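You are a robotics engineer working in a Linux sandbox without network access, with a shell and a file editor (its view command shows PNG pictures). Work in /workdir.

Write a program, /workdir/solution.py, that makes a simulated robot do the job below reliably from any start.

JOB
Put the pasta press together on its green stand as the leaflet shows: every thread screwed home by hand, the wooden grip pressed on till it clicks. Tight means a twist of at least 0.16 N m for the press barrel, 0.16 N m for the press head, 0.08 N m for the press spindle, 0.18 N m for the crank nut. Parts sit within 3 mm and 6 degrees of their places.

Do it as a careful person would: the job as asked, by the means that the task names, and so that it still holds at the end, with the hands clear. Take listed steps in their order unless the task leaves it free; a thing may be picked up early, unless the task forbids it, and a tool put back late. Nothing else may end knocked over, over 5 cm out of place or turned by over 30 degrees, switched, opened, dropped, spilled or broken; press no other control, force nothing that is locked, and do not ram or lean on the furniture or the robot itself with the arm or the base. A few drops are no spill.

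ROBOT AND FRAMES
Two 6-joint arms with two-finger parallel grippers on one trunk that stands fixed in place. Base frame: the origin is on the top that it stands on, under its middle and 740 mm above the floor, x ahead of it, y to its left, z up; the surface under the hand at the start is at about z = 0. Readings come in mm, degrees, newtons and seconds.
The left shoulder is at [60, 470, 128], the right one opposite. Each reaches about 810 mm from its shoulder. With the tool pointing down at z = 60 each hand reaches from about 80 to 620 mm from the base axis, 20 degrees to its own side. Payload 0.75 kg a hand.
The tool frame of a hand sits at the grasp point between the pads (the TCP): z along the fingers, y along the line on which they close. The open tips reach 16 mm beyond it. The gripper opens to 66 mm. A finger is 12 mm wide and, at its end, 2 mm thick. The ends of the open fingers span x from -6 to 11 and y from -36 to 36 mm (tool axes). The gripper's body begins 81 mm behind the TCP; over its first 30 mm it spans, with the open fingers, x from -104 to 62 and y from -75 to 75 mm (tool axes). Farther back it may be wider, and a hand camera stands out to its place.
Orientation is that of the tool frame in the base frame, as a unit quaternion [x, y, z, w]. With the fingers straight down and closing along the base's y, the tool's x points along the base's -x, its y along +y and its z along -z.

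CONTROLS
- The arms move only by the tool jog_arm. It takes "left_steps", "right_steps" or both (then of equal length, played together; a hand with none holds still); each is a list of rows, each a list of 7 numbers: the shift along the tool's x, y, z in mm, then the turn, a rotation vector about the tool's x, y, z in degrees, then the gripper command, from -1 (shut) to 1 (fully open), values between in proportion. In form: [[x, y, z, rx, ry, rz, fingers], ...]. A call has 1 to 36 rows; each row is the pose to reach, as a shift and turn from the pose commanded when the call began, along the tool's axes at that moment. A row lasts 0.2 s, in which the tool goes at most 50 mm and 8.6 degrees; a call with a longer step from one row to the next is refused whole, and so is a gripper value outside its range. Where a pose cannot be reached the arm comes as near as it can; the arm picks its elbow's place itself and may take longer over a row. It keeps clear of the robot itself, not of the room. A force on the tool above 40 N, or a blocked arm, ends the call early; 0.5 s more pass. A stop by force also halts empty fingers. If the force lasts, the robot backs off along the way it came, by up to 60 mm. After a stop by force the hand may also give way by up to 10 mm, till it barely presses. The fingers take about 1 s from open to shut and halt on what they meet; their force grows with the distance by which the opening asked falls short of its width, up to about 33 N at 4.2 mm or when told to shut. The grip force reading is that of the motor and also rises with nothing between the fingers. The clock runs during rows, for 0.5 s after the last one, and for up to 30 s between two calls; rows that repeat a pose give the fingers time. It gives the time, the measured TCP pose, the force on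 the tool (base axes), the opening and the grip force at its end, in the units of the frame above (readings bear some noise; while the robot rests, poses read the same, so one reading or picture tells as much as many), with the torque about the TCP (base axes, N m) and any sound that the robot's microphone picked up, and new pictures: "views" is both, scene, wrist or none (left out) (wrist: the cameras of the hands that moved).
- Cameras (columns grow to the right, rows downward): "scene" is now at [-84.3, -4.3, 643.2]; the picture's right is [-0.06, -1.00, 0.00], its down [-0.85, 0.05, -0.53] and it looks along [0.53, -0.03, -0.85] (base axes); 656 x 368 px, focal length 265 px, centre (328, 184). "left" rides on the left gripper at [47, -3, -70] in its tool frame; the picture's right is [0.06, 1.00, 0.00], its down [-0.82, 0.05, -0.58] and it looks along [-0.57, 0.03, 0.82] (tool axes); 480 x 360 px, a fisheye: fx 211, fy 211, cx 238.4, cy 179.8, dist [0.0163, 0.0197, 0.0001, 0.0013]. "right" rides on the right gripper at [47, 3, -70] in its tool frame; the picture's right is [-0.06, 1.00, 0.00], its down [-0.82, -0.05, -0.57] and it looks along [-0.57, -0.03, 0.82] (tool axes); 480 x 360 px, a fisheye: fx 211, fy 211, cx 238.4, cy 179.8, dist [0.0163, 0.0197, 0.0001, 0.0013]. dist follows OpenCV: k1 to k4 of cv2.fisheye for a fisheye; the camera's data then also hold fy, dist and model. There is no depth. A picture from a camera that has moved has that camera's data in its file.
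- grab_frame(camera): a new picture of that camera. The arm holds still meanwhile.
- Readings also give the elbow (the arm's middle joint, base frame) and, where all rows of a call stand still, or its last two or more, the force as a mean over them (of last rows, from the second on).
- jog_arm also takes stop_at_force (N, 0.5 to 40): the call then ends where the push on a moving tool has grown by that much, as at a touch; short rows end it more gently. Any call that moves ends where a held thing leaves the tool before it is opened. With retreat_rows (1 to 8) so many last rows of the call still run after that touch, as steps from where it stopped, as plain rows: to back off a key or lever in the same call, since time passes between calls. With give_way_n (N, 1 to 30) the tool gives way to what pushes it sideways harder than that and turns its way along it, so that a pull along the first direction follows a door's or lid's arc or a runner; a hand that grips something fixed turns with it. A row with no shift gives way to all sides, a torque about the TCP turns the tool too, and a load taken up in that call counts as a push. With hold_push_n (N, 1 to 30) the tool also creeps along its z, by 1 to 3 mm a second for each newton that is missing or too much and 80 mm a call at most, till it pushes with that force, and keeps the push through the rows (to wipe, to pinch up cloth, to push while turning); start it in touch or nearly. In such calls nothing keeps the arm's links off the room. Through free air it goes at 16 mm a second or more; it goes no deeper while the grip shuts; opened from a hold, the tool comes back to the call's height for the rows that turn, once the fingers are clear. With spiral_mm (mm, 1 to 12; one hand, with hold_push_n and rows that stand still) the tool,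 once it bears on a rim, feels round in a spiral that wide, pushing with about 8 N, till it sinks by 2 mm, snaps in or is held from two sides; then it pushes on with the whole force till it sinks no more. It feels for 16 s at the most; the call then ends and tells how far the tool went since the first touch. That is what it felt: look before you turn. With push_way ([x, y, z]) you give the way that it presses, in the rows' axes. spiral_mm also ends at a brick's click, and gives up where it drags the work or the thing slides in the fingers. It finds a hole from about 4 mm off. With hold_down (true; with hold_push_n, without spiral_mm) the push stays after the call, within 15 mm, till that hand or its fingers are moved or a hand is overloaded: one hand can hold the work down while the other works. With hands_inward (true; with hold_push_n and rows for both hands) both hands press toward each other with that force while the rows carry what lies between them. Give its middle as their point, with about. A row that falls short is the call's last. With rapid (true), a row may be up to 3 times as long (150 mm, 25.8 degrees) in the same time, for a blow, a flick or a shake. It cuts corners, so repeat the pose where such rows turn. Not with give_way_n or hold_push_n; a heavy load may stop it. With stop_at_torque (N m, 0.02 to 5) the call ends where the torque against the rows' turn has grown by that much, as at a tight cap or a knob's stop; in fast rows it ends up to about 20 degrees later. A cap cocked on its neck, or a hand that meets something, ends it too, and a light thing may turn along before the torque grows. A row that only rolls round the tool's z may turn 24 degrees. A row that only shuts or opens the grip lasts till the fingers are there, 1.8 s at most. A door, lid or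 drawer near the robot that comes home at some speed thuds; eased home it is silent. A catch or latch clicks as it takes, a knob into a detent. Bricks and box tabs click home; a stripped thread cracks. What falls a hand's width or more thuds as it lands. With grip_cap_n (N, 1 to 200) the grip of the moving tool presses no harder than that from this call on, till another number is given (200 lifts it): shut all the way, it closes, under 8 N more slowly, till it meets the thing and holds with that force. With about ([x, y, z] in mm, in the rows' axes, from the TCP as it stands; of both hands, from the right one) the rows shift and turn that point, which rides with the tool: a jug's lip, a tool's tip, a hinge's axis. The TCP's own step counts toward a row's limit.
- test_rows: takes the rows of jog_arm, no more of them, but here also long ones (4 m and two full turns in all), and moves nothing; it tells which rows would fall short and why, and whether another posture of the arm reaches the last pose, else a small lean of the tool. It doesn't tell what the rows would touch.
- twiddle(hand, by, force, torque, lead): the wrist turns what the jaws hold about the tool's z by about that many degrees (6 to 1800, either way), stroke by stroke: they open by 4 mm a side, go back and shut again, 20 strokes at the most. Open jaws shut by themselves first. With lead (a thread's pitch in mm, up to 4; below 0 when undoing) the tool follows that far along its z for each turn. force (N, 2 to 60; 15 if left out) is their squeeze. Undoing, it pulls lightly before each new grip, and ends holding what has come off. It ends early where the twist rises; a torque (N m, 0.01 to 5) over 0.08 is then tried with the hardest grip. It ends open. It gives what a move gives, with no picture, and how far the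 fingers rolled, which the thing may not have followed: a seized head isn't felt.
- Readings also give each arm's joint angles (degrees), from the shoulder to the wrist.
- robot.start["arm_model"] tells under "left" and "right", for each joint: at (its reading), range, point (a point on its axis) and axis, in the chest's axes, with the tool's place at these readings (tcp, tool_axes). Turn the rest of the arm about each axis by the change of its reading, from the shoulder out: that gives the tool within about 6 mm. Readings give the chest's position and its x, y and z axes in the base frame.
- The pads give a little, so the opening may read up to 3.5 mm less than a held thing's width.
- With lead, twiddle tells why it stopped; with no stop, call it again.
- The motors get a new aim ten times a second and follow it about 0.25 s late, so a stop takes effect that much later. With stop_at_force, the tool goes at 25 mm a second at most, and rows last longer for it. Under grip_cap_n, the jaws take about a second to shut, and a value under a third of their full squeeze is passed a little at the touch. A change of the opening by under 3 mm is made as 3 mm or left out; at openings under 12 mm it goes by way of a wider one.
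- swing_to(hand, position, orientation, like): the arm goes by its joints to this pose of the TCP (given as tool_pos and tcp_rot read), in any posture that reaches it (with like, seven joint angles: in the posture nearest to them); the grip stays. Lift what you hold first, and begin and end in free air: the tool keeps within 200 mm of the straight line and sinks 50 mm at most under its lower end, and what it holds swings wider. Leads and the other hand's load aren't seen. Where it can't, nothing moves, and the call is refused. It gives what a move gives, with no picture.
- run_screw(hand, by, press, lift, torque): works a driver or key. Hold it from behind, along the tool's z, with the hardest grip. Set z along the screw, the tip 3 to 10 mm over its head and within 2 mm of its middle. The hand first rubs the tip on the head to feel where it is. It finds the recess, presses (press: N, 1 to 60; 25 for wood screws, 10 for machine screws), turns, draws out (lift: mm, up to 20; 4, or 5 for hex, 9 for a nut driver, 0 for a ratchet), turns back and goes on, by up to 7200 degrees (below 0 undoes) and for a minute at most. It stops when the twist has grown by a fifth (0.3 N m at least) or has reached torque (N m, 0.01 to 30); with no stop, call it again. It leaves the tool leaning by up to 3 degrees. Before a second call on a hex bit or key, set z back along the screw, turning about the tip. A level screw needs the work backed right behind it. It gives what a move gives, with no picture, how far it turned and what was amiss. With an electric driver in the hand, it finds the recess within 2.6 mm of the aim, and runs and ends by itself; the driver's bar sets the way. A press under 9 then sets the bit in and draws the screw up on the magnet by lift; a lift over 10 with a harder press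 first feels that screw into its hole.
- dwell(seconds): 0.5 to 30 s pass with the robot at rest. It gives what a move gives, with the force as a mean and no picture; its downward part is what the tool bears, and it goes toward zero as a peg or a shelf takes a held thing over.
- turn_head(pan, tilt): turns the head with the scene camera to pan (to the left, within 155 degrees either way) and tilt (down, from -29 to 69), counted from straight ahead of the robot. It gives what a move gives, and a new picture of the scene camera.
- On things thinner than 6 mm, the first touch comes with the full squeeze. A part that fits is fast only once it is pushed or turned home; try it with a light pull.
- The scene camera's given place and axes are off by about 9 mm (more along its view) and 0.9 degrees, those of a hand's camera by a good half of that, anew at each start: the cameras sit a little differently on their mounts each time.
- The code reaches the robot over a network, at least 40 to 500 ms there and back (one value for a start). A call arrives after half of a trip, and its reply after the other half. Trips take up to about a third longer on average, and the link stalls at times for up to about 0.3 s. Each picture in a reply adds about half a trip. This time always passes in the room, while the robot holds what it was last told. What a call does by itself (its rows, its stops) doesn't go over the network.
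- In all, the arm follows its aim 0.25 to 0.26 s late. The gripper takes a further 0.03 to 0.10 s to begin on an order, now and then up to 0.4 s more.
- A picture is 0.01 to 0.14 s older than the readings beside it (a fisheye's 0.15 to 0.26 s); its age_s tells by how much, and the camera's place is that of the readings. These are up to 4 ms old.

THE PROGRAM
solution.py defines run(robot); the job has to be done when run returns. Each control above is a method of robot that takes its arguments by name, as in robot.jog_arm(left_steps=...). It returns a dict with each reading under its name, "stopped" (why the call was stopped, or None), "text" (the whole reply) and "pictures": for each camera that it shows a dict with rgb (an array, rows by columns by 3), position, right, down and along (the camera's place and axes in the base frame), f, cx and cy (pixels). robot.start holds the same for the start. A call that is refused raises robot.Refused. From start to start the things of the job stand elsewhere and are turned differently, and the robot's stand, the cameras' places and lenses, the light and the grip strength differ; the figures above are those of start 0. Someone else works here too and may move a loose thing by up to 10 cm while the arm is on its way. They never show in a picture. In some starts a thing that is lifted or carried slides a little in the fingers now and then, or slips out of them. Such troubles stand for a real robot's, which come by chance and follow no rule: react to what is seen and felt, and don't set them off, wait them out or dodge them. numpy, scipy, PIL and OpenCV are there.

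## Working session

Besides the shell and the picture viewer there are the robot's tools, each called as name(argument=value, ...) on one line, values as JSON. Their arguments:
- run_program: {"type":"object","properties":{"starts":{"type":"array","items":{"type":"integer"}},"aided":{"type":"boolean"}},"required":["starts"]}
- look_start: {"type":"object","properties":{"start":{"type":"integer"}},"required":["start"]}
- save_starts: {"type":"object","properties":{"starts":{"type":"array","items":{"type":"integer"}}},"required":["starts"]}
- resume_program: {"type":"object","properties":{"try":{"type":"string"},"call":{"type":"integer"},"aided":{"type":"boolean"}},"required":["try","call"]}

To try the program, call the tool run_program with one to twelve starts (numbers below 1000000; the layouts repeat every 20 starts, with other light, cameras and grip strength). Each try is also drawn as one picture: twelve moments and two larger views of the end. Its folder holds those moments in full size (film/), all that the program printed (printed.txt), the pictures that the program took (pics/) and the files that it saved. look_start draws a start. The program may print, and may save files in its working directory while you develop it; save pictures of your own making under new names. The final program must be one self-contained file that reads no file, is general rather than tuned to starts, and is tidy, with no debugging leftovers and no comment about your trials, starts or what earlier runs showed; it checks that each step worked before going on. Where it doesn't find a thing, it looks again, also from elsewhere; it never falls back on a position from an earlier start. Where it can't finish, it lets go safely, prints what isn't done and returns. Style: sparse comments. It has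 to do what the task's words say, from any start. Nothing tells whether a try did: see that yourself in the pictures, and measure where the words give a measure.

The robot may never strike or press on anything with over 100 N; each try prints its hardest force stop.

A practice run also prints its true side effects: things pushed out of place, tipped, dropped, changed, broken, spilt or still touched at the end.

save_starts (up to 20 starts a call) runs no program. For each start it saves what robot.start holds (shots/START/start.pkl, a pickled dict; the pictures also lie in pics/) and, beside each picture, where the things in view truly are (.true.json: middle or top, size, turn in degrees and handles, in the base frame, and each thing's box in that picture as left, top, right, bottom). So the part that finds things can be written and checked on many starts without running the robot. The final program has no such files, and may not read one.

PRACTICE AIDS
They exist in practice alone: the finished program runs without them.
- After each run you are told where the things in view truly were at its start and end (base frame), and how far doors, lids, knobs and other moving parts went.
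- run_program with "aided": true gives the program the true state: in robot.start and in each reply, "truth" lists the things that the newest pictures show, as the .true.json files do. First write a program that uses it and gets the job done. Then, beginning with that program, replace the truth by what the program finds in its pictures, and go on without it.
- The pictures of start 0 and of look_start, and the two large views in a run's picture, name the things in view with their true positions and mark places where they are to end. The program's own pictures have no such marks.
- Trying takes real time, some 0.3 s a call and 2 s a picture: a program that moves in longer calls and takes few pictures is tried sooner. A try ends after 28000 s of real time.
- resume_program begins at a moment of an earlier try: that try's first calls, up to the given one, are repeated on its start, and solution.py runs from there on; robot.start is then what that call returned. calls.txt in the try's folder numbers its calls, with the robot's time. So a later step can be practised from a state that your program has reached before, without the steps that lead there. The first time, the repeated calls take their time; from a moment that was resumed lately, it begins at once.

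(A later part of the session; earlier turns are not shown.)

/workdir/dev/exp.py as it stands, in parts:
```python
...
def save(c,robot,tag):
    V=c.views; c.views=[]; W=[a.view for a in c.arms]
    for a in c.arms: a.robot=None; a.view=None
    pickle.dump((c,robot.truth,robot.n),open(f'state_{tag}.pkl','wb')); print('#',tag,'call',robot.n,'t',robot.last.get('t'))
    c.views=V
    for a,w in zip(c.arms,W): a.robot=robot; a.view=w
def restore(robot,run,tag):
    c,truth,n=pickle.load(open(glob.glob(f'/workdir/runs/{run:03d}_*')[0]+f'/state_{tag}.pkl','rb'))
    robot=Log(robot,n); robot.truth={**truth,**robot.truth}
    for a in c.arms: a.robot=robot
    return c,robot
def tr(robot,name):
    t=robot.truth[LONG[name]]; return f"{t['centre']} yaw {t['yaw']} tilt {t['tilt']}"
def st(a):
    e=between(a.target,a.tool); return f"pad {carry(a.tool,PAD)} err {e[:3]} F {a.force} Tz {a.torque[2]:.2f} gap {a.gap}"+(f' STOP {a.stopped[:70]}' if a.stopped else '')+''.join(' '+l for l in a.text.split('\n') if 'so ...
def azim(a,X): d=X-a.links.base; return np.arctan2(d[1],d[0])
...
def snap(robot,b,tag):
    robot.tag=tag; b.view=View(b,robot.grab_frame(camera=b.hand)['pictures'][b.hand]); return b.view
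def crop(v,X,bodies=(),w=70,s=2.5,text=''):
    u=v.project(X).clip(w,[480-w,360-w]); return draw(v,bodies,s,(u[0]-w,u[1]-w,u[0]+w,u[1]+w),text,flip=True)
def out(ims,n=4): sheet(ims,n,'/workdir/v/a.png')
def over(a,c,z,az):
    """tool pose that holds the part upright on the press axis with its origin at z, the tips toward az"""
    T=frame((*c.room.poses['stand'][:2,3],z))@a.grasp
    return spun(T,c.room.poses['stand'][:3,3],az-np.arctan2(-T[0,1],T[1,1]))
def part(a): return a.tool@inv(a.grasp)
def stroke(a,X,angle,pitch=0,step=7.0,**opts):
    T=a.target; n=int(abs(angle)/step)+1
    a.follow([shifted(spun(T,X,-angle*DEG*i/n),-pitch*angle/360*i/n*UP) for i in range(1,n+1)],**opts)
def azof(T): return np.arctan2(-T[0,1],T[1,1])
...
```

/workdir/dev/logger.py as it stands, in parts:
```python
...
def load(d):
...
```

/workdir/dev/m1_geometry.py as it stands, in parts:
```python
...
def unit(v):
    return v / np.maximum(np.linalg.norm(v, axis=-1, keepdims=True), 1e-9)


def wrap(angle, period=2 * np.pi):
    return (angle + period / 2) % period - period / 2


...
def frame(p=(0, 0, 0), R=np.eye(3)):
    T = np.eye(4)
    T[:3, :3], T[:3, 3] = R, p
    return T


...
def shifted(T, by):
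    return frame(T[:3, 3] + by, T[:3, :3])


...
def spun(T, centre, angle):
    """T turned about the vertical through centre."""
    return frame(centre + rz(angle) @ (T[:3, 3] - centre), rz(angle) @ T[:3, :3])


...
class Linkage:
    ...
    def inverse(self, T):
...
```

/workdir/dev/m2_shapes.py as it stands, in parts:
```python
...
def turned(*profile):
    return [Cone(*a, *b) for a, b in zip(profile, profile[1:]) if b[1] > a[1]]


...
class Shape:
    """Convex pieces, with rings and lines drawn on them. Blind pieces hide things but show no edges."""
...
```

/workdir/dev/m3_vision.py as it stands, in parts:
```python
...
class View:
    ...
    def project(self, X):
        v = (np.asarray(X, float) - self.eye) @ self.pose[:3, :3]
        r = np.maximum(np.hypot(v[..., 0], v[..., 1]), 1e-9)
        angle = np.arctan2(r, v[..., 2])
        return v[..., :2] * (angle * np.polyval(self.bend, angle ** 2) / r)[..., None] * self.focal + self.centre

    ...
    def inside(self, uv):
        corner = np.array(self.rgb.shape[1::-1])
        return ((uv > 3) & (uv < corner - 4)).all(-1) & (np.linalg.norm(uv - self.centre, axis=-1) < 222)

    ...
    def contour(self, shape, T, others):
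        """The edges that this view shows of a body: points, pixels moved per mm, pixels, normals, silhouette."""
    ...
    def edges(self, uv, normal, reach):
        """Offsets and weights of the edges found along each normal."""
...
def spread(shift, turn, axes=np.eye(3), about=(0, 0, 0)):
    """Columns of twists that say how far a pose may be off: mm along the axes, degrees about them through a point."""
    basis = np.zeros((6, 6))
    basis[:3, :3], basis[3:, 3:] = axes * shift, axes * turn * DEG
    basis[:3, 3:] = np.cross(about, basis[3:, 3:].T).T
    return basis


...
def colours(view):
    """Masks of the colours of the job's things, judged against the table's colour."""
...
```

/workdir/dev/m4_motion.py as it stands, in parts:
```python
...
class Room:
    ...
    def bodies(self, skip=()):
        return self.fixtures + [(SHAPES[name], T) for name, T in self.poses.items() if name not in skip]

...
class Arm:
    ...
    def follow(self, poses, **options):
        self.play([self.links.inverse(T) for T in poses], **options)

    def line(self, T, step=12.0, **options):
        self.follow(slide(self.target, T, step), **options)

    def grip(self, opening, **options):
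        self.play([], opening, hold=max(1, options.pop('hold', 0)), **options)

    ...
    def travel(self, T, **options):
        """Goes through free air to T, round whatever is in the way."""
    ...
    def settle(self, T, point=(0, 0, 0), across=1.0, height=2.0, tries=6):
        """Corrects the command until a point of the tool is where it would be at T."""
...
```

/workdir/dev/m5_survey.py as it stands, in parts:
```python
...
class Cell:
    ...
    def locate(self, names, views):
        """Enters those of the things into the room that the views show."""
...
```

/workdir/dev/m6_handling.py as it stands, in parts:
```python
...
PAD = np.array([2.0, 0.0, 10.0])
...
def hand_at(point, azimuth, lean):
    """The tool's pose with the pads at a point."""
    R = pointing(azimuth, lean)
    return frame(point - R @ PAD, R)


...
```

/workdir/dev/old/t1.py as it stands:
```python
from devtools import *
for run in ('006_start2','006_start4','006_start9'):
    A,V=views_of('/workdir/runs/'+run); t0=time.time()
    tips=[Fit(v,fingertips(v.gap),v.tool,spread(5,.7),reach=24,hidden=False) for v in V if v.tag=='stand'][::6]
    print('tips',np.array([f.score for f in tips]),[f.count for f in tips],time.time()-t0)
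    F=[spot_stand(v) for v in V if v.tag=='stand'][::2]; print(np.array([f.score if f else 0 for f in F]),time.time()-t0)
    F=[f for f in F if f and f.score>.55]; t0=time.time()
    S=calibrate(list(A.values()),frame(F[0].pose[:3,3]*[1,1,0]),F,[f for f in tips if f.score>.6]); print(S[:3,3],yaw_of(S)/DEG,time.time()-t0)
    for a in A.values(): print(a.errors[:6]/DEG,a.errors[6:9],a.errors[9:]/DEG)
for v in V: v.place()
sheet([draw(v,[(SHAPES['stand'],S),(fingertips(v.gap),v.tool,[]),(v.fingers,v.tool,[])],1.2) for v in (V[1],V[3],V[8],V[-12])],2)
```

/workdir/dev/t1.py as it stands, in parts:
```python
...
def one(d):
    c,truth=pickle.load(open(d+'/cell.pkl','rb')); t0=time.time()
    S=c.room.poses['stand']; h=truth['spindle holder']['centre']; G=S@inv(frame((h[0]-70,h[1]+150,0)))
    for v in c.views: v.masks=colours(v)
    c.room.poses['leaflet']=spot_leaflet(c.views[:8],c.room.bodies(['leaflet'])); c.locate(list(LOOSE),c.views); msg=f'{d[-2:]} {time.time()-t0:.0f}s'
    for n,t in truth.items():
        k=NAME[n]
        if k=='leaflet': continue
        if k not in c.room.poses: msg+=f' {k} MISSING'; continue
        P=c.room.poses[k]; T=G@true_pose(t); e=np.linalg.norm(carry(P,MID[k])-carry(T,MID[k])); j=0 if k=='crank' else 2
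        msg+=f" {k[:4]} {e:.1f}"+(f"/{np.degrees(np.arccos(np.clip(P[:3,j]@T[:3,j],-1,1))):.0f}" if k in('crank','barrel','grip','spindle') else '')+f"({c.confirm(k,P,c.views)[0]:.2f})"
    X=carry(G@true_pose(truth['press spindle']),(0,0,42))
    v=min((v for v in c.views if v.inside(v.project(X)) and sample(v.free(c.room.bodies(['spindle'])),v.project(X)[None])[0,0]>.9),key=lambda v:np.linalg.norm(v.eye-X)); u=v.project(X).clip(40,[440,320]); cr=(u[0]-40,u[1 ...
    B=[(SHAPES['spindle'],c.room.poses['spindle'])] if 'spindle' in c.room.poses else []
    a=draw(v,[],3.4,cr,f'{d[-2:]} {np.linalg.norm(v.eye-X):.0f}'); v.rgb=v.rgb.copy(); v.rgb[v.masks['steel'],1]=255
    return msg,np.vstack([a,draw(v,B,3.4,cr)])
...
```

```bash
cd /workdir && cat runs/014_start9/printed.txt | head -12; python3 - <<'EOF'
import sys; sys.path.insert(0,'dev')
from logger import load
L=load(14)
for n,kw,r,tag in L:
    if n=='jog_arm': print(kw['n'],tag,len(kw.get('left_steps',[])),r.get('left_joint angles'),[l for l in r['text'].split('\n') if 'reach' in l][:1])
EOF
```

```text
barrel left lean 60 az 0
in hand 0.9251812348464006 195 [ 0.7  0.  74.7] pad [384.2 332.5  67. ] err [-2.7 -0.9 -3.7] F [ 0.5 -0.5 -7.8] Tz -0.08 gap 44.8
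[ 75.3  -3.1 117.8 -72.1  41.4  94.4] [ 75.3   0.1 121.5 -79.9  39.8 104.7] [  43.3   -0.9  122.7   81.6   36.5 -104.3]
in hand 0.8989170673976121 [ 1.9 -1.2 -1.5 -1.  -1.6  0. ]
stand 0.0 0 [0. 0. 0. 0. 0. 0.]
True 5 pad [301.2  77.8 186.4] err [-0.2 -0.2  0.3] F [-0.6  3.6 -4.4] Tz -0.05 gap 44.4
# barrel call 68 t 143.7
110 [ -0.2  -0.6 110.5] pad [301.3  77.6 186.6] err [-0.1 -0.4  0.5] F [-0.6  3.7 -4.4] Tz -0.04 gap 44.4 [302.0, 78.0, 162.0] yaw 157.0 tilt 0
102 [  0.2  -0.8 103.1] pad [301.4  77.7 179.2] err [-0.  -0.3  1. ] F [-0.4 -0.2 -2.3] Tz 0.14 gap 44.4 [302.0, 78.0, 155.0] yaw 157.0 tilt 0
97 [ 0.3 -0.7 97.7] pad [301.5  77.8 173.9] err [ 0.  -0.3  0.7] F [-0.3 -0.3 -2.6] Tz 0.10 gap 44.4 [302.0, 79.0, 149.0] yaw 157.0 tilt 0
93 [ 0.8 -1.  96. ] pad [301.7  77.7 172.1] err [ 0.2 -0.3  2.9] F [-0.5  0.1 -0.3] Tz 0.11 gap 44.4 [302.0, 79.0, 148.0] yaw 157.0 tilt 0
89 [ 2.6 -1.9 95.3] pad [302.8  76.8 171.5] err [ 1.3 -1.2  6.2] F [ 0.1 -0.1  1.9] Tz 0.10 gap 44.4 [303.0, 78.0, 147.0] yaw 157.0 tilt 1
52 barrel 18 [42.2, 7.1, 0.0, 114.1, -37.3, 68.4, -64.1] []
53 barrel 6 [42.6, 12.0, 0.0, 117.1, -39.3, 62.2, -58.7] []
54 barrel 1 [42.6, 12.8, 0.0, 117.6, -39.7, 61.7, -58.4] []
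55 barrel 1 [42.6, 13.0, 0.0, 117.9, -40.2, 62.1, -58.0] []
56 barrel 1 [42.6, 13.1, 0.0, 117.9, -40.2, 61.9, -57.9] []
57 barrel 1 [42.7, 13.1, 0.0, 117.9, -40.2, 61.8, -57.9] []
58 barrel 3 [42.7, 14.6, 0.0, 118.2, -40.9, 59.9, -56.7] []
59 barrel 1 [42.7, 14.7, 0.0, 118.3, -40.7, 60.1, -56.6] []
60 barrel 1 [42.8, 14.7, 0.0, 118.4, -40.8, 60.2, -56.5] []
61 barrel 6 [42.8, 9.4, 0.0, 115.9, -37.7, 66.3, -62.4] []
62 barrel 30 [75.7, -3.4, 0.0, 117.8, -73.4, 41.6, 94.3] []
63 barrel 2 [75.2, -2.5, 0.0, 118.1, -71.7, 40.4, 93.5] []
64 barrel 1 [75.0, -2.5, 0.0, 118.1, -72.5, 39.8, 93.4] []
65 barrel 1 [75.0, -2.1, 0.0, 118.0, -72.3, 40.4, 93.4] []
66 barrel 1 [75.0, -2.0, 0.0, 117.8, -71.9, 40.7, 93.5] []
67 barrel 1 [75.1, -2.0, 0.0, 117.8, -71.5, 40.3, 92.8] []
68 barrel 1 [75.1, -1.9, 0.0, 117.7, -71.9, 40.5, 93.5] []
69 barrel 3 [75.1, -1.9, 0.0, 117.7, -71.9, 40.5, 93.5] []
71 barrel 110 6 [75.2, -1.3, 0.0, 118.7, -74.0, 40.0, 96.0] []
73 barrel 102 5 [75.2, -0.8, 0.0, 119.3, -75.2, 39.7, 97.7] []
75 barrel 97 5 [75.2, -0.7, 0.0, 119.7, -76.4, 39.5, 98.9] []
77 barrel 93 4 [75.1, -0.3, 0.0, 119.7, -77.5, 39.5, 99.7] []
79 barrel 89 5 [75.1, 0.0, 0.0, 120.0, -78.6, 39.3, 100.8] []
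81 barrel 85 4 [75.2, 0.0, 0.0, 120.1, -79.2, 39.3, 101.1] []
83 barrel 81 5 [68.2, -4.6, 0.0, 125.7, -86.9, 20.5, 97.5] []
85 turn 0 5 [59.8, -6.4, 0.0, 127.5, -109.6, 1.1, 107.9] []
87 turn 1 5 [59.7, -6.4, 0.0, 127.6, -109.6, 1.1, 107.9] ["left hand out of reach, approached as far as the arm can: row 1 (row 1: the arm can't take that pose from this posture; short by 5.0 mm and 5.0 degrees)"]
89 turn 2 5 [59.7, -6.4, 0.0, 127.6, -109.7, 1.0, 107.9] ["left hand out of reach, approached as far as the arm can: row 1 (row 1: the arm can't take that pose from this posture; short by 1.0 mm and 5.0 degrees)"]
```

View /workdir/v/a.png

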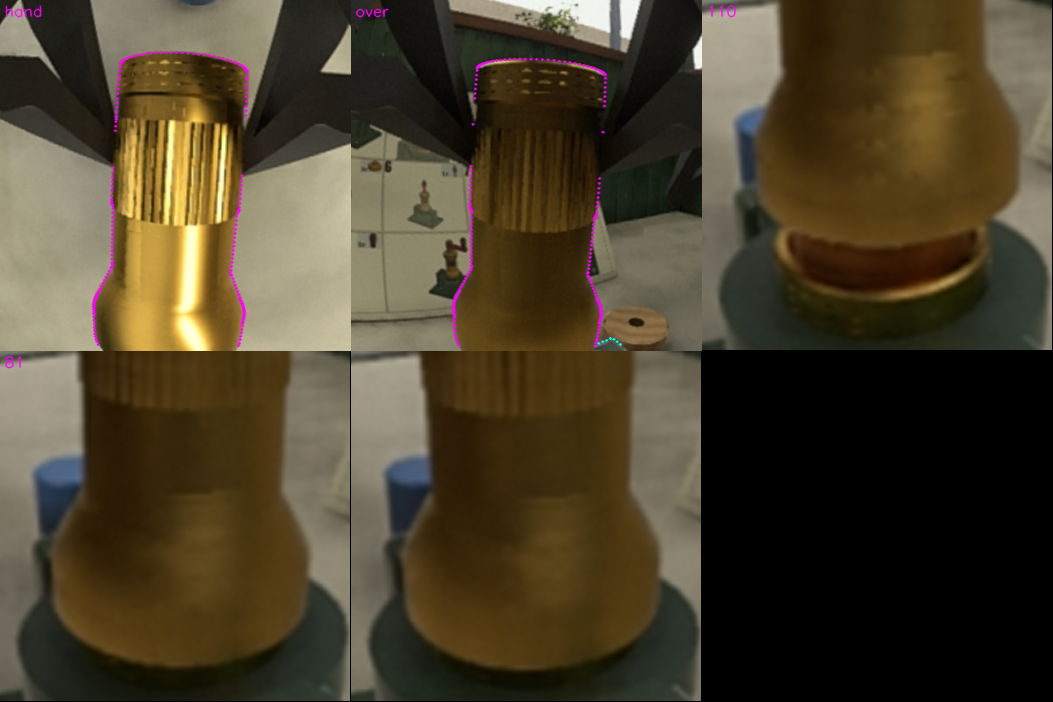

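```bash
cd /workdir && cat dev/t1.py | head -30; cat > dev/t3.py <<'EOF'
from exp import *
np.set_printoptions(precision=2,suppress=True,linewidth=170)
def relin(v,g):
    r,gg,b=np.moveaxis((v.rgb.astype(np.float32)/130)**g,2,0)
    v.features=np.dstack([(r+gg+b)/3,1.6*(r-gg),0.8*(r+gg)-1.6*b])
SH={'piston':(19,62),'die':(21,16),'holder':(32,32),'nut':(13,14)}
res={}
for d in sorted(glob.glob('/workdir/runs/012_*')):
    c,truth=pickle.load(open(d+'/cell.pkl','rb'))[:2]
    for name,(r,h) in SH.items():
        if name not in c.room.poses: continue
        shape=Shape(turned((r,0),(r,h)))
        for g in (1,2.2):
            for v in c.views:
                P=frame(c.room.poses[name][:3,3]*[1,1,0]); far=np.linalg.norm(P[:3,3]-v.eye)
                if far>420 or not v.inside(v.project(P[:3,3])): continue
                relin(v,g)
                f=Fit(v,shape,P,spread((2,2,.01),.01),c.room.bodies([name]))
                if f.score<.7: continue
                X,gain,uv,nrm,outer=v.contour(shape,f.pose,f.others)
                off,w=v.edges(uv,nrm,3); k=w.argmax(1); o=off[np.arange(len(k)),k]
                side=outer&(np.abs(unit(gain)[:,2])<.2)&(np.abs(o)<2)
                gs=unit(gain)[side]; 
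                if side.sum()<6: continue
                s=np.sign(gs@np.cross(UP,P[:3,3]-v.eye))
                if (s>0).sum()<3 or (s<0).sum()<3: continue
                res.setdefault((name,g),[]).append((1/np.linalg.norm(gain[side],axis=1).mean(),(np.median(o[side][s>0])+np.median(o[side][s<0]))/2,d[-2:]))
for k,v in res.items():
    a=np.array([x[:2] for x in v]); print(k,len(a),'px',a[:,1].mean().round(2),a[:,1].std().round(2),[ (lo,a[(a[:,0]>lo)&(a[:,0]<=lo+.3),1].mean().round(2)) for lo in (.6,.9,1.2,1.5) if ((a[:,0]>lo)&(a[:,0]<=lo+.3)).sum()>2])
    print('    by run',{d:round(float(np.mean([x[1] for x in v if x[2]==d])),2) for d in sorted({x[2] for x in v})})
EOF
cd dev && python3 t3.py
```

```text
from devtools import *; from m5_survey import *
import glob
from multiprocessing import Pool
def one(d):
    c,truth=pickle.load(open(d+'/cell.pkl','rb')); t0=time.time()
    S=c.room.poses['stand']; h=truth['spindle holder']['centre']; G=S@inv(frame((h[0]-70,h[1]+150,0)))
    for v in c.views: v.masks=colours(v)
    c.room.poses['leaflet']=spot_leaflet(c.views[:8],c.room.bodies(['leaflet'])); c.locate(list(LOOSE),c.views); msg=f'{d[-2:]} {time.time()-t0:.0f}s'
    for n,t in truth.items():
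        k=NAME[n]
        if k=='leaflet': continue
        if k not in c.room.poses: msg+=f' {k} MISSING'; continue
        P=c.room.poses[k]; T=G@true_pose(t); e=np.linalg.norm(carry(P,MID[k])-carry(T,MID[k])); j=0 if k=='crank' else 2
        msg+=f" {k[:4]} {e:.1f}"+(f"/{np.degrees(np.arccos(np.clip(P[:3,j]@T[:3,j],-1,1))):.0f}" if k in('crank','barrel','grip','spindle') else '')+f"({c.confirm(k,P,c.views)[0]:.2f})"
    X=carry(G@true_pose(truth['press spindle']),(0,0,42))
    v=min((v for v in c.views if v.inside(v.project(X)) and sample(v.free(c.room.bodies(['spindle'])),v.project(X)[None])[0,0]>.9),key=lambda v:np.linalg.norm(v.eye-X)); u=v.project(X).clip(40,[440,320]); cr=(u[0]-40,u[1]-40,u[0]+40,u[1]+40)
    B=[(SHAPES['spindle'],c.room.poses['spindle'])] if 'spindle' in c.room.poses else []
    a=draw(v,[],3.4,cr,f'{d[-2:]} {np.linalg.norm(v.eye-X):.0f}'); v.rgb=v.rgb.copy(); v.rgb[v.masks['steel'],1]=255
    return msg,np.vstack([a,draw(v,B,3.4,cr)])
if __name__=='__main__':
    with Pool(2) as p: R=p.map(one,sorted(glob.glob('/workdir/runs/012*')))
    for m,_ in R: print(m)
    sheet([r[1] for r in R],5)
```

```bash
cd /workdir/dev && python3 - <<'EOF'
import re
s=open('t3.py').read()
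s=s.replace("    for name,(r,h) in SH.items():","    for v in c.views: v.masks=colours(v)\n    c.locate(list(SH),c.views)\n    for name,(r,h) in SH.items():")
open('t3.py','w').write(s)
EOF
time python3 t3.py
```

```text
('piston', 1) 59 px -0.38 0.13 [(0.6, np.float64(-0.58)), (0.9, np.float64(-0.36)), (1.2, np.float64(-0.36)), (1.5, np.float64(-0.41))]
    by run {'20': -0.43, '22': -0.41, '24': -0.39, '25': -0.44, '26': -0.34, '27': -0.37, '29': -0.38, '30': -0.41, '35': -0.31, '37': -0.25}
('piston', 2.2) 60 px -0.11 0.16 [(0.6, np.float64(-0.2)), (0.9, np.float64(-0.09)), (1.2, np.float64(-0.13)), (1.5, np.float64(-0.07))]
    by run {'20': -0.21, '22': -0.06, '24': -0.17, '25': -0.08, '26': -0.07, '27': -0.09, '29': -0.07, '30': -0.16, '35': 0.0, '37': -0.06}
('die', 1) 57 px -0.6 0.17 [(0.9, np.float64(-0.92)), (1.2, np.float64(-0.62)), (1.5, np.float64(-0.57))]
    by run {'20': -0.52, '22': -0.76, '24': -0.6, '25': -0.45, '26': -0.44, '27': -0.5, '29': -0.68, '30': -0.53, '35': -0.62, '37': -0.57}
('die', 2.2) 47 px -0.6 0.41 [(0.9, np.float64(-0.74)), (1.2, np.float64(-0.49)), (1.5, np.float64(-0.7))]
    by run {'20': -1.13, '22': -0.68, '24': -0.41, '25': -0.42, '26': -1.06, '27': -0.57, '29': -0.75, '30': -0.49, '35': -0.68, '37': -0.45}
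('holder', 1) 62 px -0.4 0.15 [(1.2, np.float64(-0.38)), (1.5, np.float64(-0.38))]
    by run {'20': -0.32, '22': -0.35, '24': -0.38, '25': -0.47, '26': -0.42, '27': -0.36, '29': -0.37, '30': -0.43, '35': -0.45, '37': -0.37}
('holder', 2.2) 58 px -0.45 0.24 [(1.2, np.float64(-0.46)), (1.5, np.float64(-0.38))]
    by run {'20': -0.48, '22': -0.46, '24': -0.53, '25': -0.35, '26': -0.52, '27': -0.42, '29': -0.44, '30': -0.45, '35': -0.44, '37': -0.47}
('nut', 1) 39 px -0.55 0.32 [(0.9, np.float64(-0.7)), (1.2, np.float64(-0.53)), (1.5, np.float64(-0.5))]
    by run {'20': -0.78, '24': -0.57, '25': -0.61, '26': -0.55, '27': -0.7, '29': -0.32, '35': 0.04, '37': -0.45}
('nut', 2.2) 21 px -0.63 0.49 [(0.9, np.float64(-0.74)), (1.2, np.float64(-0.65)), (1.5, np.float64(-0.33))]
    by run {'20': -1.1, '24': -0.5, '25': -0.76, '26': 0.38, '27': -0.93, '29': -0.51, '35': 0.33, '37': -0.65}
real	0m19.083s
user	0m19.206s
sys	0m0.296s
```

```bash
cd /workdir && cat > solution.py <<'EOF'
import sys; sys.path.insert(0, '/workdir/dev')
from exp import *

def run(robot):
    c, robot = restore(robot, 14, 'barrel')
    a, b = c.arms; S = c.room.poses['stand']; X = S[:3, 3]; ims = []
    az = azof(a.target); d = np.array([-2.2, 1.0, 0])
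    a.settle(shifted(over(a, c, 110, az), d), PAD, .6)
    for z in (100, 95, 91, 87):
        a.line(shifted(over(a, c, z, az), d), 2, hold=2); v = snap(robot, b, f'barrel {z}'); print(z, part(a)[:3, 3] - X, st(a), tr(robot, 'barrel'))
    ims.append(crop(v, X + 110 * UP, w=50, s=3.5, text=z))
    a.line(shifted(over(a, c, part(a)[2, 3], az), d), 3); a.grip(66, look=True); print(st(a), tr(robot, 'barrel'))
    a.held = None; z0 = robot.truth['press barrel']['centre'][2] - 52.5
    c.room.poses['barrel'] = frame(X + z0 * UP)
    a.line(a.target @ frame((0, 0, -60)), look=True); print(tr(robot, 'barrel'))
    v = snap(robot, b, 'rest'); ims.append(crop(v, X + 110 * UP, w=50, s=3.5))
    az = azim(a, X) + 50 * DEG
    G = lambda h, az=az: hand_at(X + (z0 + h) * UP, az, 20 * DEG)
    print(np.degrees([a.links.inverse(G(78, az - k * 50 * DEG)) for k in range(3)]))
    a.travel(G(125), look=True); ims.append(crop(a.view, X + 150 * UP, w=130, s=1.35))
    a.line(G(78), 6); a.settle(G(78), PAD); a.grip(0); print(st(a), tr(robot, 'barrel'))
    a.held, a.grasp = 'barrel', inv(frame(X + z0 * UP)) @ a.tool
    a.line(shifted(a.target, -3 * UP), hold=2); print(st(a), tr(robot, 'barrel'))
    save(c, robot, 'regrasp')
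    for k in range(5):
        stroke(a, X, 20, 0, hold=2); v = snap(robot, b, f'turn {k}'); print(k, np.degrees(azof(a.tool) - az).round(1), part(a)[:3, 3] - X, st(a), tr(robot, 'barrel'))
    ims.append(crop(v, X + 110 * UP, w=50, s=3.5))
    save(c, robot, 'barrel_turned'); out(ims, 4)
EOF
```

```text
(no output)
```

resume_program(try="014_start9", call=68, aided=true)

```text
start 9: the program ran to its end; ended at 175 s after 30 calls; force stops 0; side effects: press barrel is still touched; picture: runs/015_start9/film.png
truly, at the start (base frame, mm): spaghetti die middle [413.0, 121.0, 8.0], turned -66.0 degrees; blue piston middle [327.0, 252.0, 31.0], turned 19.0 degrees; press crank middle [224.0, -106.0, 17.0], turned -31.0 degrees; press barrel middle [398.0, 354.0, 27.0], turned -122.0 degrees; press head middle [180.0, 298.0, 17.0], turned -81.0 degrees; press spindle middle [146.0, 122.0, 13.0], turned -136.0 degrees; crank nut middle [288.0, -214.0, 7.0], turned 107.0 degrees; wooden crank grip middle [185.0, 32.0, 12.0], turned 124.0 degrees; spindle holder middle [370.0, -70.0, 16.0], turned -90.0 degrees; pasta press leaflet middle [582.0, 53.0, 133.0], turned -87.0 degrees
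truly, at the end (base frame, mm): blue piston middle [327.0, 252.0, 31.0], turned 19.0 degrees; press crank middle [224.0, -106.0, 17.0], turned -31.0 degrees; press barrel middle [300.0, 80.0, 143.0], turned 57.0 degrees; press head middle [180.0, 298.0, 17.0], turned -81.0 degrees; press spindle middle [146.0, 122.0, 13.0], turned -136.0 degrees; crank nut middle [288.0, -214.0, 7.0], turned 107.0 degrees; wooden crank grip middle [185.0, 32.0, 12.0], turned 124.0 degrees; spindle holder middle [370.0, -70.0, 16.0], turned -90.0 degrees; pasta press leaflet middle [582.0, 53.0, 133.0], turned -87.0 degrees
100 [-4.7  0.4 98.3] pad [298.   79.  174.4] err [-1.1 -0.1 -1.7] F [-0.2 -0.2 -2.4] Tz 0.10 gap 44.8 [297.0, 80.0, 152.0] yaw 154.0 tilt 2
95 [-4.7 -0.5 94.9] pad [298.1  78.1 171.1] err [-1. -1. -0.] F [-0.3  0.  -1.3] Tz 0.11 gap 44.8 [298.0, 79.0, 148.0] yaw 154.0 tilt 2
91 [-3.8 -0.9 94.6] pad [298.2  77.7 170.7] err [-1.  -1.4  3.6] F [-1.4  0.8  2.3] Tz 0.15 gap 44.8 [298.0, 79.0, 148.0] yaw 154.0 tilt 1
87 [-2.9 -2.1 93.9] pad [298.   76.4 170.1] err [-1.2 -2.6  6.9] F [-2.8  1.2  6. ] Tz 0.18 gap 44.8 [298.0, 78.0, 148.0] yaw 153.0 tilt 1
pad [297.3  76.7 174.2] err [-1.9 -2.3  4.1] F [ 0.3 -1.2 -3.1] Tz -0.04 gap 65.8 [300.0, 80.0, 144.0] yaw 151.0 tilt 0
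[300.0, 80.0, 144.0] yaw 151.0 tilt 0
[[ 66.1  11.9  86.1 -17.7  71.7  61.4]
 [ 58.7   6.6  93.4   0.   60.   -0. ]
 [ 51.4  11.9  86.1  17.7  71.7 -61.4]]
pad [300.8  78.9 168.6] err [ 0.2  0.4 -0.9] F [-0.2 -0.3  2.5] Tz -0.02 gap 44.1 [300.0, 80.0, 144.0] yaw 151.0 tilt 0
pad [300.9  78.8 168.6] err [0.2 0.3 2. ] F [-1.4 -0.3  9. ] Tz 0.07 gap 44.1 [300.0, 80.0, 144.0] yaw 151.0 tilt 0
# regrasp call 88 t 166.5
0 -20.4 [ 0.4 -0.4 91.2] pad [301.   78.6 168.3] err [0.3 0.1 1.8] F [ 2.  -4.5  3.3] Tz 0.03 gap 44.1 [300.0, 80.0, 143.0] yaw 131.0 tilt 0
1 -40.2 [ 0.5 -0.4 91.1] pad [301.   78.5 168.1] err [0.4 0.  1.6] F [ 2.1 -4.7  1. ] Tz -0.04 gap 43.8 [300.0, 80.0, 143.0] yaw 113.0 tilt 0
2 -59.4 [ 0.1 -0.3 90.9] pad [300.8  78.3 167.9] err [ 0.1 -0.1  1.4] F [-1.3  1.7  0.3] Tz 0.03 gap 43.4 [300.0, 80.0, 143.0] yaw 97.0 tilt 0
3 -79.8 [-0.1  0.1 90.4] pad [300.6  78.2 167.5] err [-0.1 -0.3  1. ] F [-1.8  1.9  0. ] Tz 0.07 gap 43.4 [300.0, 80.0, 143.0] yaw 77.0 tilt 0
4 -99.8 [ 0.   0.2 90.4] pad [300.4  78.2 167.5] err [-0.2 -0.3  1. ] F [-1.4  1.1  0. ] Tz 0.06 gap 43.4 [300.0, 80.0, 143.0] yaw 57.0 tilt 0
# barrel_turned call 98 t 174.8
```

```bash
cd /workdir && cat > solution.py <<'EOF'
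import sys; sys.path.insert(0, '/workdir/dev')
from exp import *

def run(robot):
    c, robot = restore(robot, 15, 'barrel_turned')
    a, b = c.arms; S = c.room.poses['stand']; X = S[:3, 3]; ims = []
    az = azim(a, X) + 60 * DEG
    for k in range(12):
        z = part(a)[2, 3]
        a.grip(56)
        T = hand_at(X + (z + 78) * UP, azof(a.target), 20 * DEG)
        back = wrap(az - azof(T))
        a.follow([spun(T, X, back * i / 16) for i in range(17)]); a.settle(a.target, PAD); a.grip(0)
        a.grasp = inv(frame(X + z * UP)) @ a.tool
        save(c, robot, f's{k}')
        stroke(a, X, 120, 3, hold=1, stop_at_torque=0.2); v = snap(robot, b, f'turn {k}')
        print(k, np.degrees(azof(a.tool) - az).round(1), part(a)[:3, 3] - X, st(a), tr(robot, 'barrel'))
        if a.stopped: break
    print(a.text)
    ims.append(crop(v, X + 110 * UP, w=50, s=3.5))
    save(c, robot, 'barrel_tight'); out(ims, 4)
EOF
```

```text
(no output)
```

resume_program(try="015_start9", call=98, aided=true)

```text
start 9: the program ran to its end; ended at 255 s after 38 calls; force stops 0; side effects: press barrel is still touched; picture: runs/016_start9/film.png
truly, at the start (base frame, mm): spaghetti die middle [413.0, 121.0, 8.0], turned -66.0 degrees; blue piston middle [327.0, 252.0, 31.0], turned 19.0 degrees; press crank middle [224.0, -106.0, 17.0], turned -31.0 degrees; press barrel middle [398.0, 354.0, 27.0], turned -122.0 degrees; press head middle [180.0, 298.0, 17.0], turned -81.0 degrees; press spindle middle [146.0, 122.0, 13.0], turned -136.0 degrees; crank nut middle [288.0, -214.0, 7.0], turned 107.0 degrees; wooden crank grip middle [185.0, 32.0, 12.0], turned 124.0 degrees; spindle holder middle [370.0, -70.0, 16.0], turned -90.0 degrees; pasta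 press leaflet middle [582.0, 53.0, 133.0], turned -87.0 degrees
truly, at the end (base frame, mm): spaghetti die middle [300.0, 80.0, 97.0], turned -47.0 degrees; blue piston middle [327.0, 252.0, 31.0], turned 19.0 degrees; press crank middle [224.0, -106.0, 17.0], turned -31.0 degrees; press barrel middle [300.0, 80.0, 136.0], turned -19.0 degrees; press head middle [180.0, 298.0, 17.0], turned -81.0 degrees; press spindle middle [146.0, 122.0, 13.0], turned -136.0 degrees; crank nut middle [288.0, -214.0, 7.0], turned 107.0 degrees; wooden crank grip middle [185.0, 32.0, 12.0], turned 124.0 degrees; spindle holder middle [370.0, -70.0, 16.0], turned -90.0 degrees; pasta press leaflet middle [582.0, 53.0, 133.0], turned -87.0 degrees
# s0 call 101 t 181.3
0 -119.9 [ 0.8  0.7 89.1] pad [300.4  78.2 168.6] err [-0.2 -0.2  1.2] F [-4.4  3.1 -0.1] Tz 0.09 gap 44.4 [300.0, 80.0, 142.0] yaw -64.0 tilt 0
# s1 call 108 t 193.9
1 -120.4 [-0.1  1.1 88.4] pad [301.   79.8 166.7] err [0.5 1.3 0.6] F [-3.   3.5  0.8] Tz 0.10 gap 44.4 [300.0, 80.0, 141.0] yaw 173.0 tilt 0
# s2 call 114 t 206.3
2 -119.8 [ 0.1 -0.4 87.3] pad [299.5  76.7 165.9] err [-1.1 -1.7  0.5] F [-2.6  1.9  0.3] Tz 0.07 gap 43.4 [300.0, 80.0, 140.0] yaw 47.0 tilt 0
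# s3 call 119 t 217.5
3 -120.4 [ 0.7  0.6 86. ] pad [300.4  78.7 165.1] err [-0.1  0.2  0.8] F [-3.7  4.8  0.7] Tz 0.03 gap 43.4 [300.0, 80.0, 139.0] yaw -74.0 tilt 0
# s4 call 124 t 228.8
4 -120.5 [ 0.5  0.6 84.8] pad [300.4  78.8 164.1] err [-0.1  0.4  1.1] F [-2.8  4.1 -0.1] Tz 0.06 gap 43.4 [300.0, 80.0, 138.0] yaw 166.0 tilt 0
# s5 call 129 t 240.1
5 -120.0 [ 0.3  0.7 83.8] pad [300.4  78.7 163.3] err [-0.2  0.2  1.5] F [-3.6  2.8  0.3] Tz 0.05 gap 43.4 [300.0, 80.0, 137.0] yaw 46.0 tilt 0
# s6 call 134 t 252.1
6 -65.9 [-0.7  0.2 83.1] pad [300.9  78.5 161.9] err [0. 0. 0.] F [-0.9  1.6  2.7] Tz -0.31 gap 43.4 STOP stopped in row 11 (left hand): the torque grew by the amount asked; th [300.0, 80.0, 136.0] yaw -19.0 tilt 0
t: 255.0
left_tool_pos: [300.0, 79.3, 172.9]
left_tcp_rot: [0.535, 0.826, -0.085, 0.155]
left_contact_force: [-0.9, 1.6, 2.7]
left_wrist_torque: [-0.22, 0.43, -0.31]
left_finger_gap: 43.4
left_grip_force: 28.2
left_joint angles: [57.9, 6.8, 0.0, 94.4, 1.5, 58.5, -8.6]
left_elbow: [110.2, 390.0, 418.8]
right_tool_pos: [271.1, -1.0, 185.6]
right_tcp_rot: [-0.502, 0.742, 0.236, 0.377]
right_contact_force: [0.4, 0.3, 0.1]
right_wrist_torque: [-0.01, 0.02, -0.01]
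right_finger_gap: 66.1
right_grip_force: 0.1
right_joint angles: [65.6, 3.8, 0.0, 109.3, 2.0, 14.1, -4.4]
right_elbow: [92.9, -398.0, 422.9]
left joints allow a turn about the tool's z of: [160.0, -180.0]
chest position: [0.1, -0.2, 127.9]
chest axes: [[1.0, 0.0, 0.0], [0.0, 1.0, 0.0], [0.0, 0.0, 1.0]]
head pan, tilt: [2.9, 61.1]
stopped in row 11 (left hand): the torque grew by the amount asked; the commanded pose is now the measured one
# barrel_tight call 136 t 255.0
```

```bash
cd /workdir && cat > solution.py <<'EOF'
import sys; sys.path.insert(0, '/workdir/dev')
from exp import *

def run(robot):
    c, robot = restore(robot, 16, 's6')
    a, b = c.arms; S = c.room.poses['stand']; X = S[:3, 3]; ims = []
    az = azof(a.target)
    def rep(k):
        v = snap(robot, b, f'turn {k}'); t = robot.truth['press barrel']
        print(k, np.degrees(azof(a.target) - az).round(1), np.degrees(azof(a.tool) - az).round(1), 'T', a.torque.round(2).tolist(), 'F', a.force, 'gap', a.gap, t['yaw'], t['centre'][2], a.stopped, [l for l in a.text.split('\n')[17:] if 'chest' not in l and 'head pan' not in l and 'joints allow' not in l])
    stroke(a, X, 50, 3, hold=2); rep(-1)
    for k in range(16):
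        stroke(a, X, 3 if k < 10 else 6, 0, hold=2); rep(k)
    for k in range(12):
        stroke(a, X, -4, 0, hold=2); rep(k)
EOF
```

```text
(no output)
```

resume_program(try="016_start9", call=134, aided=true)

```text
start 9: the program ran to its end; ended at 291 s after 58 calls; force stops 0; side effects: press barrel is still touched; picture: runs/017_start9/film.png
truly, at the start (base frame, mm): spaghetti die middle [413.0, 121.0, 8.0], turned -66.0 degrees; blue piston middle [327.0, 252.0, 31.0], turned 19.0 degrees; press crank middle [224.0, -106.0, 17.0], turned -31.0 degrees; press barrel middle [398.0, 354.0, 27.0], turned -122.0 degrees; press head middle [180.0, 298.0, 17.0], turned -81.0 degrees; press spindle middle [146.0, 122.0, 13.0], turned -136.0 degrees; crank nut middle [288.0, -214.0, 7.0], turned 107.0 degrees; wooden crank grip middle [185.0, 32.0, 12.0], turned 124.0 degrees; spindle holder middle [370.0, -70.0, 16.0], turned -90.0 degrees; pasta press leaflet middle [582.0, 53.0, 133.0], turned -87.0 degrees
truly, at the end (base frame, mm): blue piston middle [327.0, 252.0, 31.0], turned 19.0 degrees; press crank middle [224.0, -106.0, 17.0], turned -31.0 degrees; press barrel middle [300.0, 80.0, 136.0], turned 8.0 degrees; press head middle [180.0, 298.0, 17.0], turned -81.0 degrees; press spindle middle [146.0, 122.0, 13.0], turned -136.0 degrees; crank nut middle [288.0, -214.0, 7.0], turned 107.0 degrees; wooden crank grip middle [185.0, 32.0, 12.0], turned 124.0 degrees; spindle holder middle [370.0, -70.0, 16.0], turned -90.0 degrees; pasta press leaflet middle [582.0, 53.0, 133.0], turned -87.0 degrees
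right_joint angles: [65.6, 3.8, 0.0, 109.3, 2.0, 14.1, -4.4]', 'right_elbow: [93.1, -397.8, 422.9]']
15 -116.0 -113.6 T [-0.05, -0.35, 0.54] F [-4.4  3.4  0.1] gap 44.4 -28.0 136.0 None ['right_joint angles: [65.6, 3.8, 0.0, 109.3, 2.0, 14.1, -4.4]', 'right_elbow: [93.1, -397.8, 422.9]']
0 -112.0 -112.4 T [0.18, 0.36, -0.21] F [ 3.8 -4.5  2.2] gap 44.4 -28.0 136.0 None ['right_joint angles: [65.6, 3.8, 0.0, 109.3, 2.0, 14.1, -4.4]', 'right_elbow: [93.1, -397.8, 422.9]']
1 -108.0 -108.0 T [0.19, 0.3, -0.05] F [ 3.5 -4.3  2.2] gap 43.8 -28.0 136.0 None ['right_joint angles: [65.6, 3.8, 0.0, 109.3, 2.0, 14.1, -4.4]', 'right_elbow: [93.1, -397.8, 422.9]']
2 -104.0 -104.7 T [0.14, 0.62, -0.33] F [ 3.6 -4.3  2.5] gap 43.4 -28.0 136.0 None ['right_joint angles: [65.6, 3.8, 0.0, 109.3, 2.0, 14.1, -4.4]', 'right_elbow: [93.1, -397.8, 422.9]']
3 -100.0 -100.6 T [0.09, 0.66, -0.31] F [ 4.7 -5.3  1.9] gap 43.4 -24.0 136.0 None ['right_joint angles: [65.6, 3.8, 0.0, 109.3, 2.0, 14.1, -4.4]', 'right_elbow: [93.1, -397.8, 422.9]']
4 -96.0 -96.4 T [0.12, 0.66, -0.29] F [ 4.8 -5.3  2.4] gap 43.4 -20.0 136.0 None ['right_joint angles: [65.6, 3.8, 0.0, 109.3, 2.0, 14.1, -4.4]', 'right_elbow: [93.1, -397.8, 422.9]']
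5 -92.0 -93.4 T [0.22, 0.28, -0.3] F [ 3.8 -4.4  1.6] gap 43.4 -17.0 136.0 None ['right_joint angles: [65.6, 3.8, 0.0, 109.3, 2.0, 14.1, -4.4]', 'right_elbow: [93.1, -397.8, 422.9]']
6 -88.0 -89.3 T [0.18, 0.18, -0.22] F [ 4.2 -4.6  1.7] gap 43.4 -13.0 136.0 None ['right_joint angles: [65.6, 3.8, 0.0, 109.3, 2.0, 14.1, -4.4]', 'right_elbow: [93.1, -397.8, 422.9]']
7 -84.0 -84.9 T [0.12, 0.11, -0.14] F [ 3.8 -4.8  1.3] gap 43.4 -8.0 136.0 None ['right_joint angles: [65.6, 3.8, 0.0, 109.3, 2.0, 14.1, -4.4]', 'right_elbow: [93.1, -397.8, 422.9]']
8 -80.0 -81.0 T [0.07, 0.02, -0.08] F [ 3.5 -4.7  1.3] gap 43.4 -5.0 136.0 None ['right_joint angles: [65.6, 3.8, 0.0, 109.3, 2.0, 14.1, -4.4]', 'right_elbow: [93.1, -397.8, 422.9]']
9 -76.0 -76.9 T [0.13, -0.05, -0.06] F [ 3.2 -4.2  1.7] gap 43.4 0.0 136.0 None ['right_joint angles: [65.6, 3.8, 0.0, 109.3, 2.0, 14.1, -4.4]', 'right_elbow: [93.1, -397.8, 422.9]']
10 -72.0 -72.5 T [0.16, 0.02, -0.04] F [ 3.  -4.   1.4] gap 43.4 4.0 136.0 None ['right_joint angles: [65.6, 3.8, 0.0, 109.3, 2.0, 14.1, -4.4]', 'right_elbow: [93.1, -397.8, 422.9]']
11 -68.0 -68.4 T [-0.13, -0.06, -0.07] F [ 3.1 -5.4  1.8] gap 43.4 8.0 136.0 None ['right_joint angles: [65.6, 3.8, 0.0, 109.3, 2.0, 14.1, -4.4]', 'right_elbow: [93.1, -397.8, 422.9]']
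```

```bash
cd /workdir && sed -e "s/\['right_joint.*\]'\]//" runs/017_start9/printed.txt | head -18; grep -i -c "crack" runs/017_start9/printed.txt
```

```text
-1 -50.0 -50.1 T [0.2, -0.13, 0.07] F [ 3.2 -5.6  1. ] gap 43.4 -3.0 136.0 None 
0 -53.0 -53.0 T [0.32, -0.19, 0.07] F [ 3.5 -5.9  1.4] gap 43.4 -6.0 136.0 None 
1 -56.0 -55.9 T [0.35, -0.28, 0.17] F [ 3.5 -6.2  1.2] gap 43.4 -9.0 136.0 None 
2 -59.0 -58.6 T [-0.01, -0.32, 0.18] F [ 3.2 -6.  -0.8] gap 43.4 -12.0 136.0 None 
3 -62.0 -61.6 T [-0.07, -0.33, 0.24] F [ 3.2 -6.  -1.9] gap 43.4 -15.0 136.0 None 
4 -65.0 -64.1 T [0.0, -0.37, 0.26] F [ 1.6 -4.3 -3.5] gap 43.4 -17.0 136.0 None 
5 -68.0 -66.7 T [0.21, -0.07, 0.29] F [-0.4 -0.8 -0.1] gap 43.4 -20.0 136.0 None 
6 -71.0 -70.1 T [0.13, -0.17, 0.29] F [-2.6  2.8 -0.4] gap 43.4 -23.0 136.0 None 
7 -74.0 -72.5 T [0.13, -0.11, 0.34] F [-2.5  3.   0.1] gap 43.4 -26.0 136.0 None 
8 -77.0 -75.1 T [-0.1, -0.42, 0.45] F [-2.9  3.   0. ] gap 43.4 -28.0 136.0 None 
9 -80.0 -77.1 T [0.02, -0.29, 0.65] F [-2.9  2.2  0.1] gap 43.8 -28.0 136.0 None 
10 -86.0 -83.7 T [-0.03, -0.31, 0.52] F [-2.9  3.   0.2] gap 44.4 -28.0 136.0 None 
11 -92.0 -90.6 T [-0.05, -0.23, 0.25] F [-2.6  2.8 -0.1] gap 44.8 -28.0 136.0 None 
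12 -98.0 -97.0 T [-0.06, -0.14, 0.2] F [-2.9  3.7  0.2] gap 44.4 -28.0 136.0 None 
13 -104.0 -103.9 T [-0.1, -0.29, 0.1] F [-2.8  3.9 -0.1] gap 43.4 -28.0 136.0 None 
14 -110.0 -106.7 T [-0.14, -0.31, 0.65] F [-4.   2.9  0.2] gap 43.8 -28.0 136.0 None 
15 -116.0 -113.6 T [-0.05, -0.35, 0.54] F [-4.4  3.4  0.1] gap 44.4 -28.0 136.0 None 
0 -112.0 -112.4 T [0.18, 0.36, -0.21] F [ 3.8 -4.5  2.2] gap 44.4 -28.0 136.0 None 
0
```

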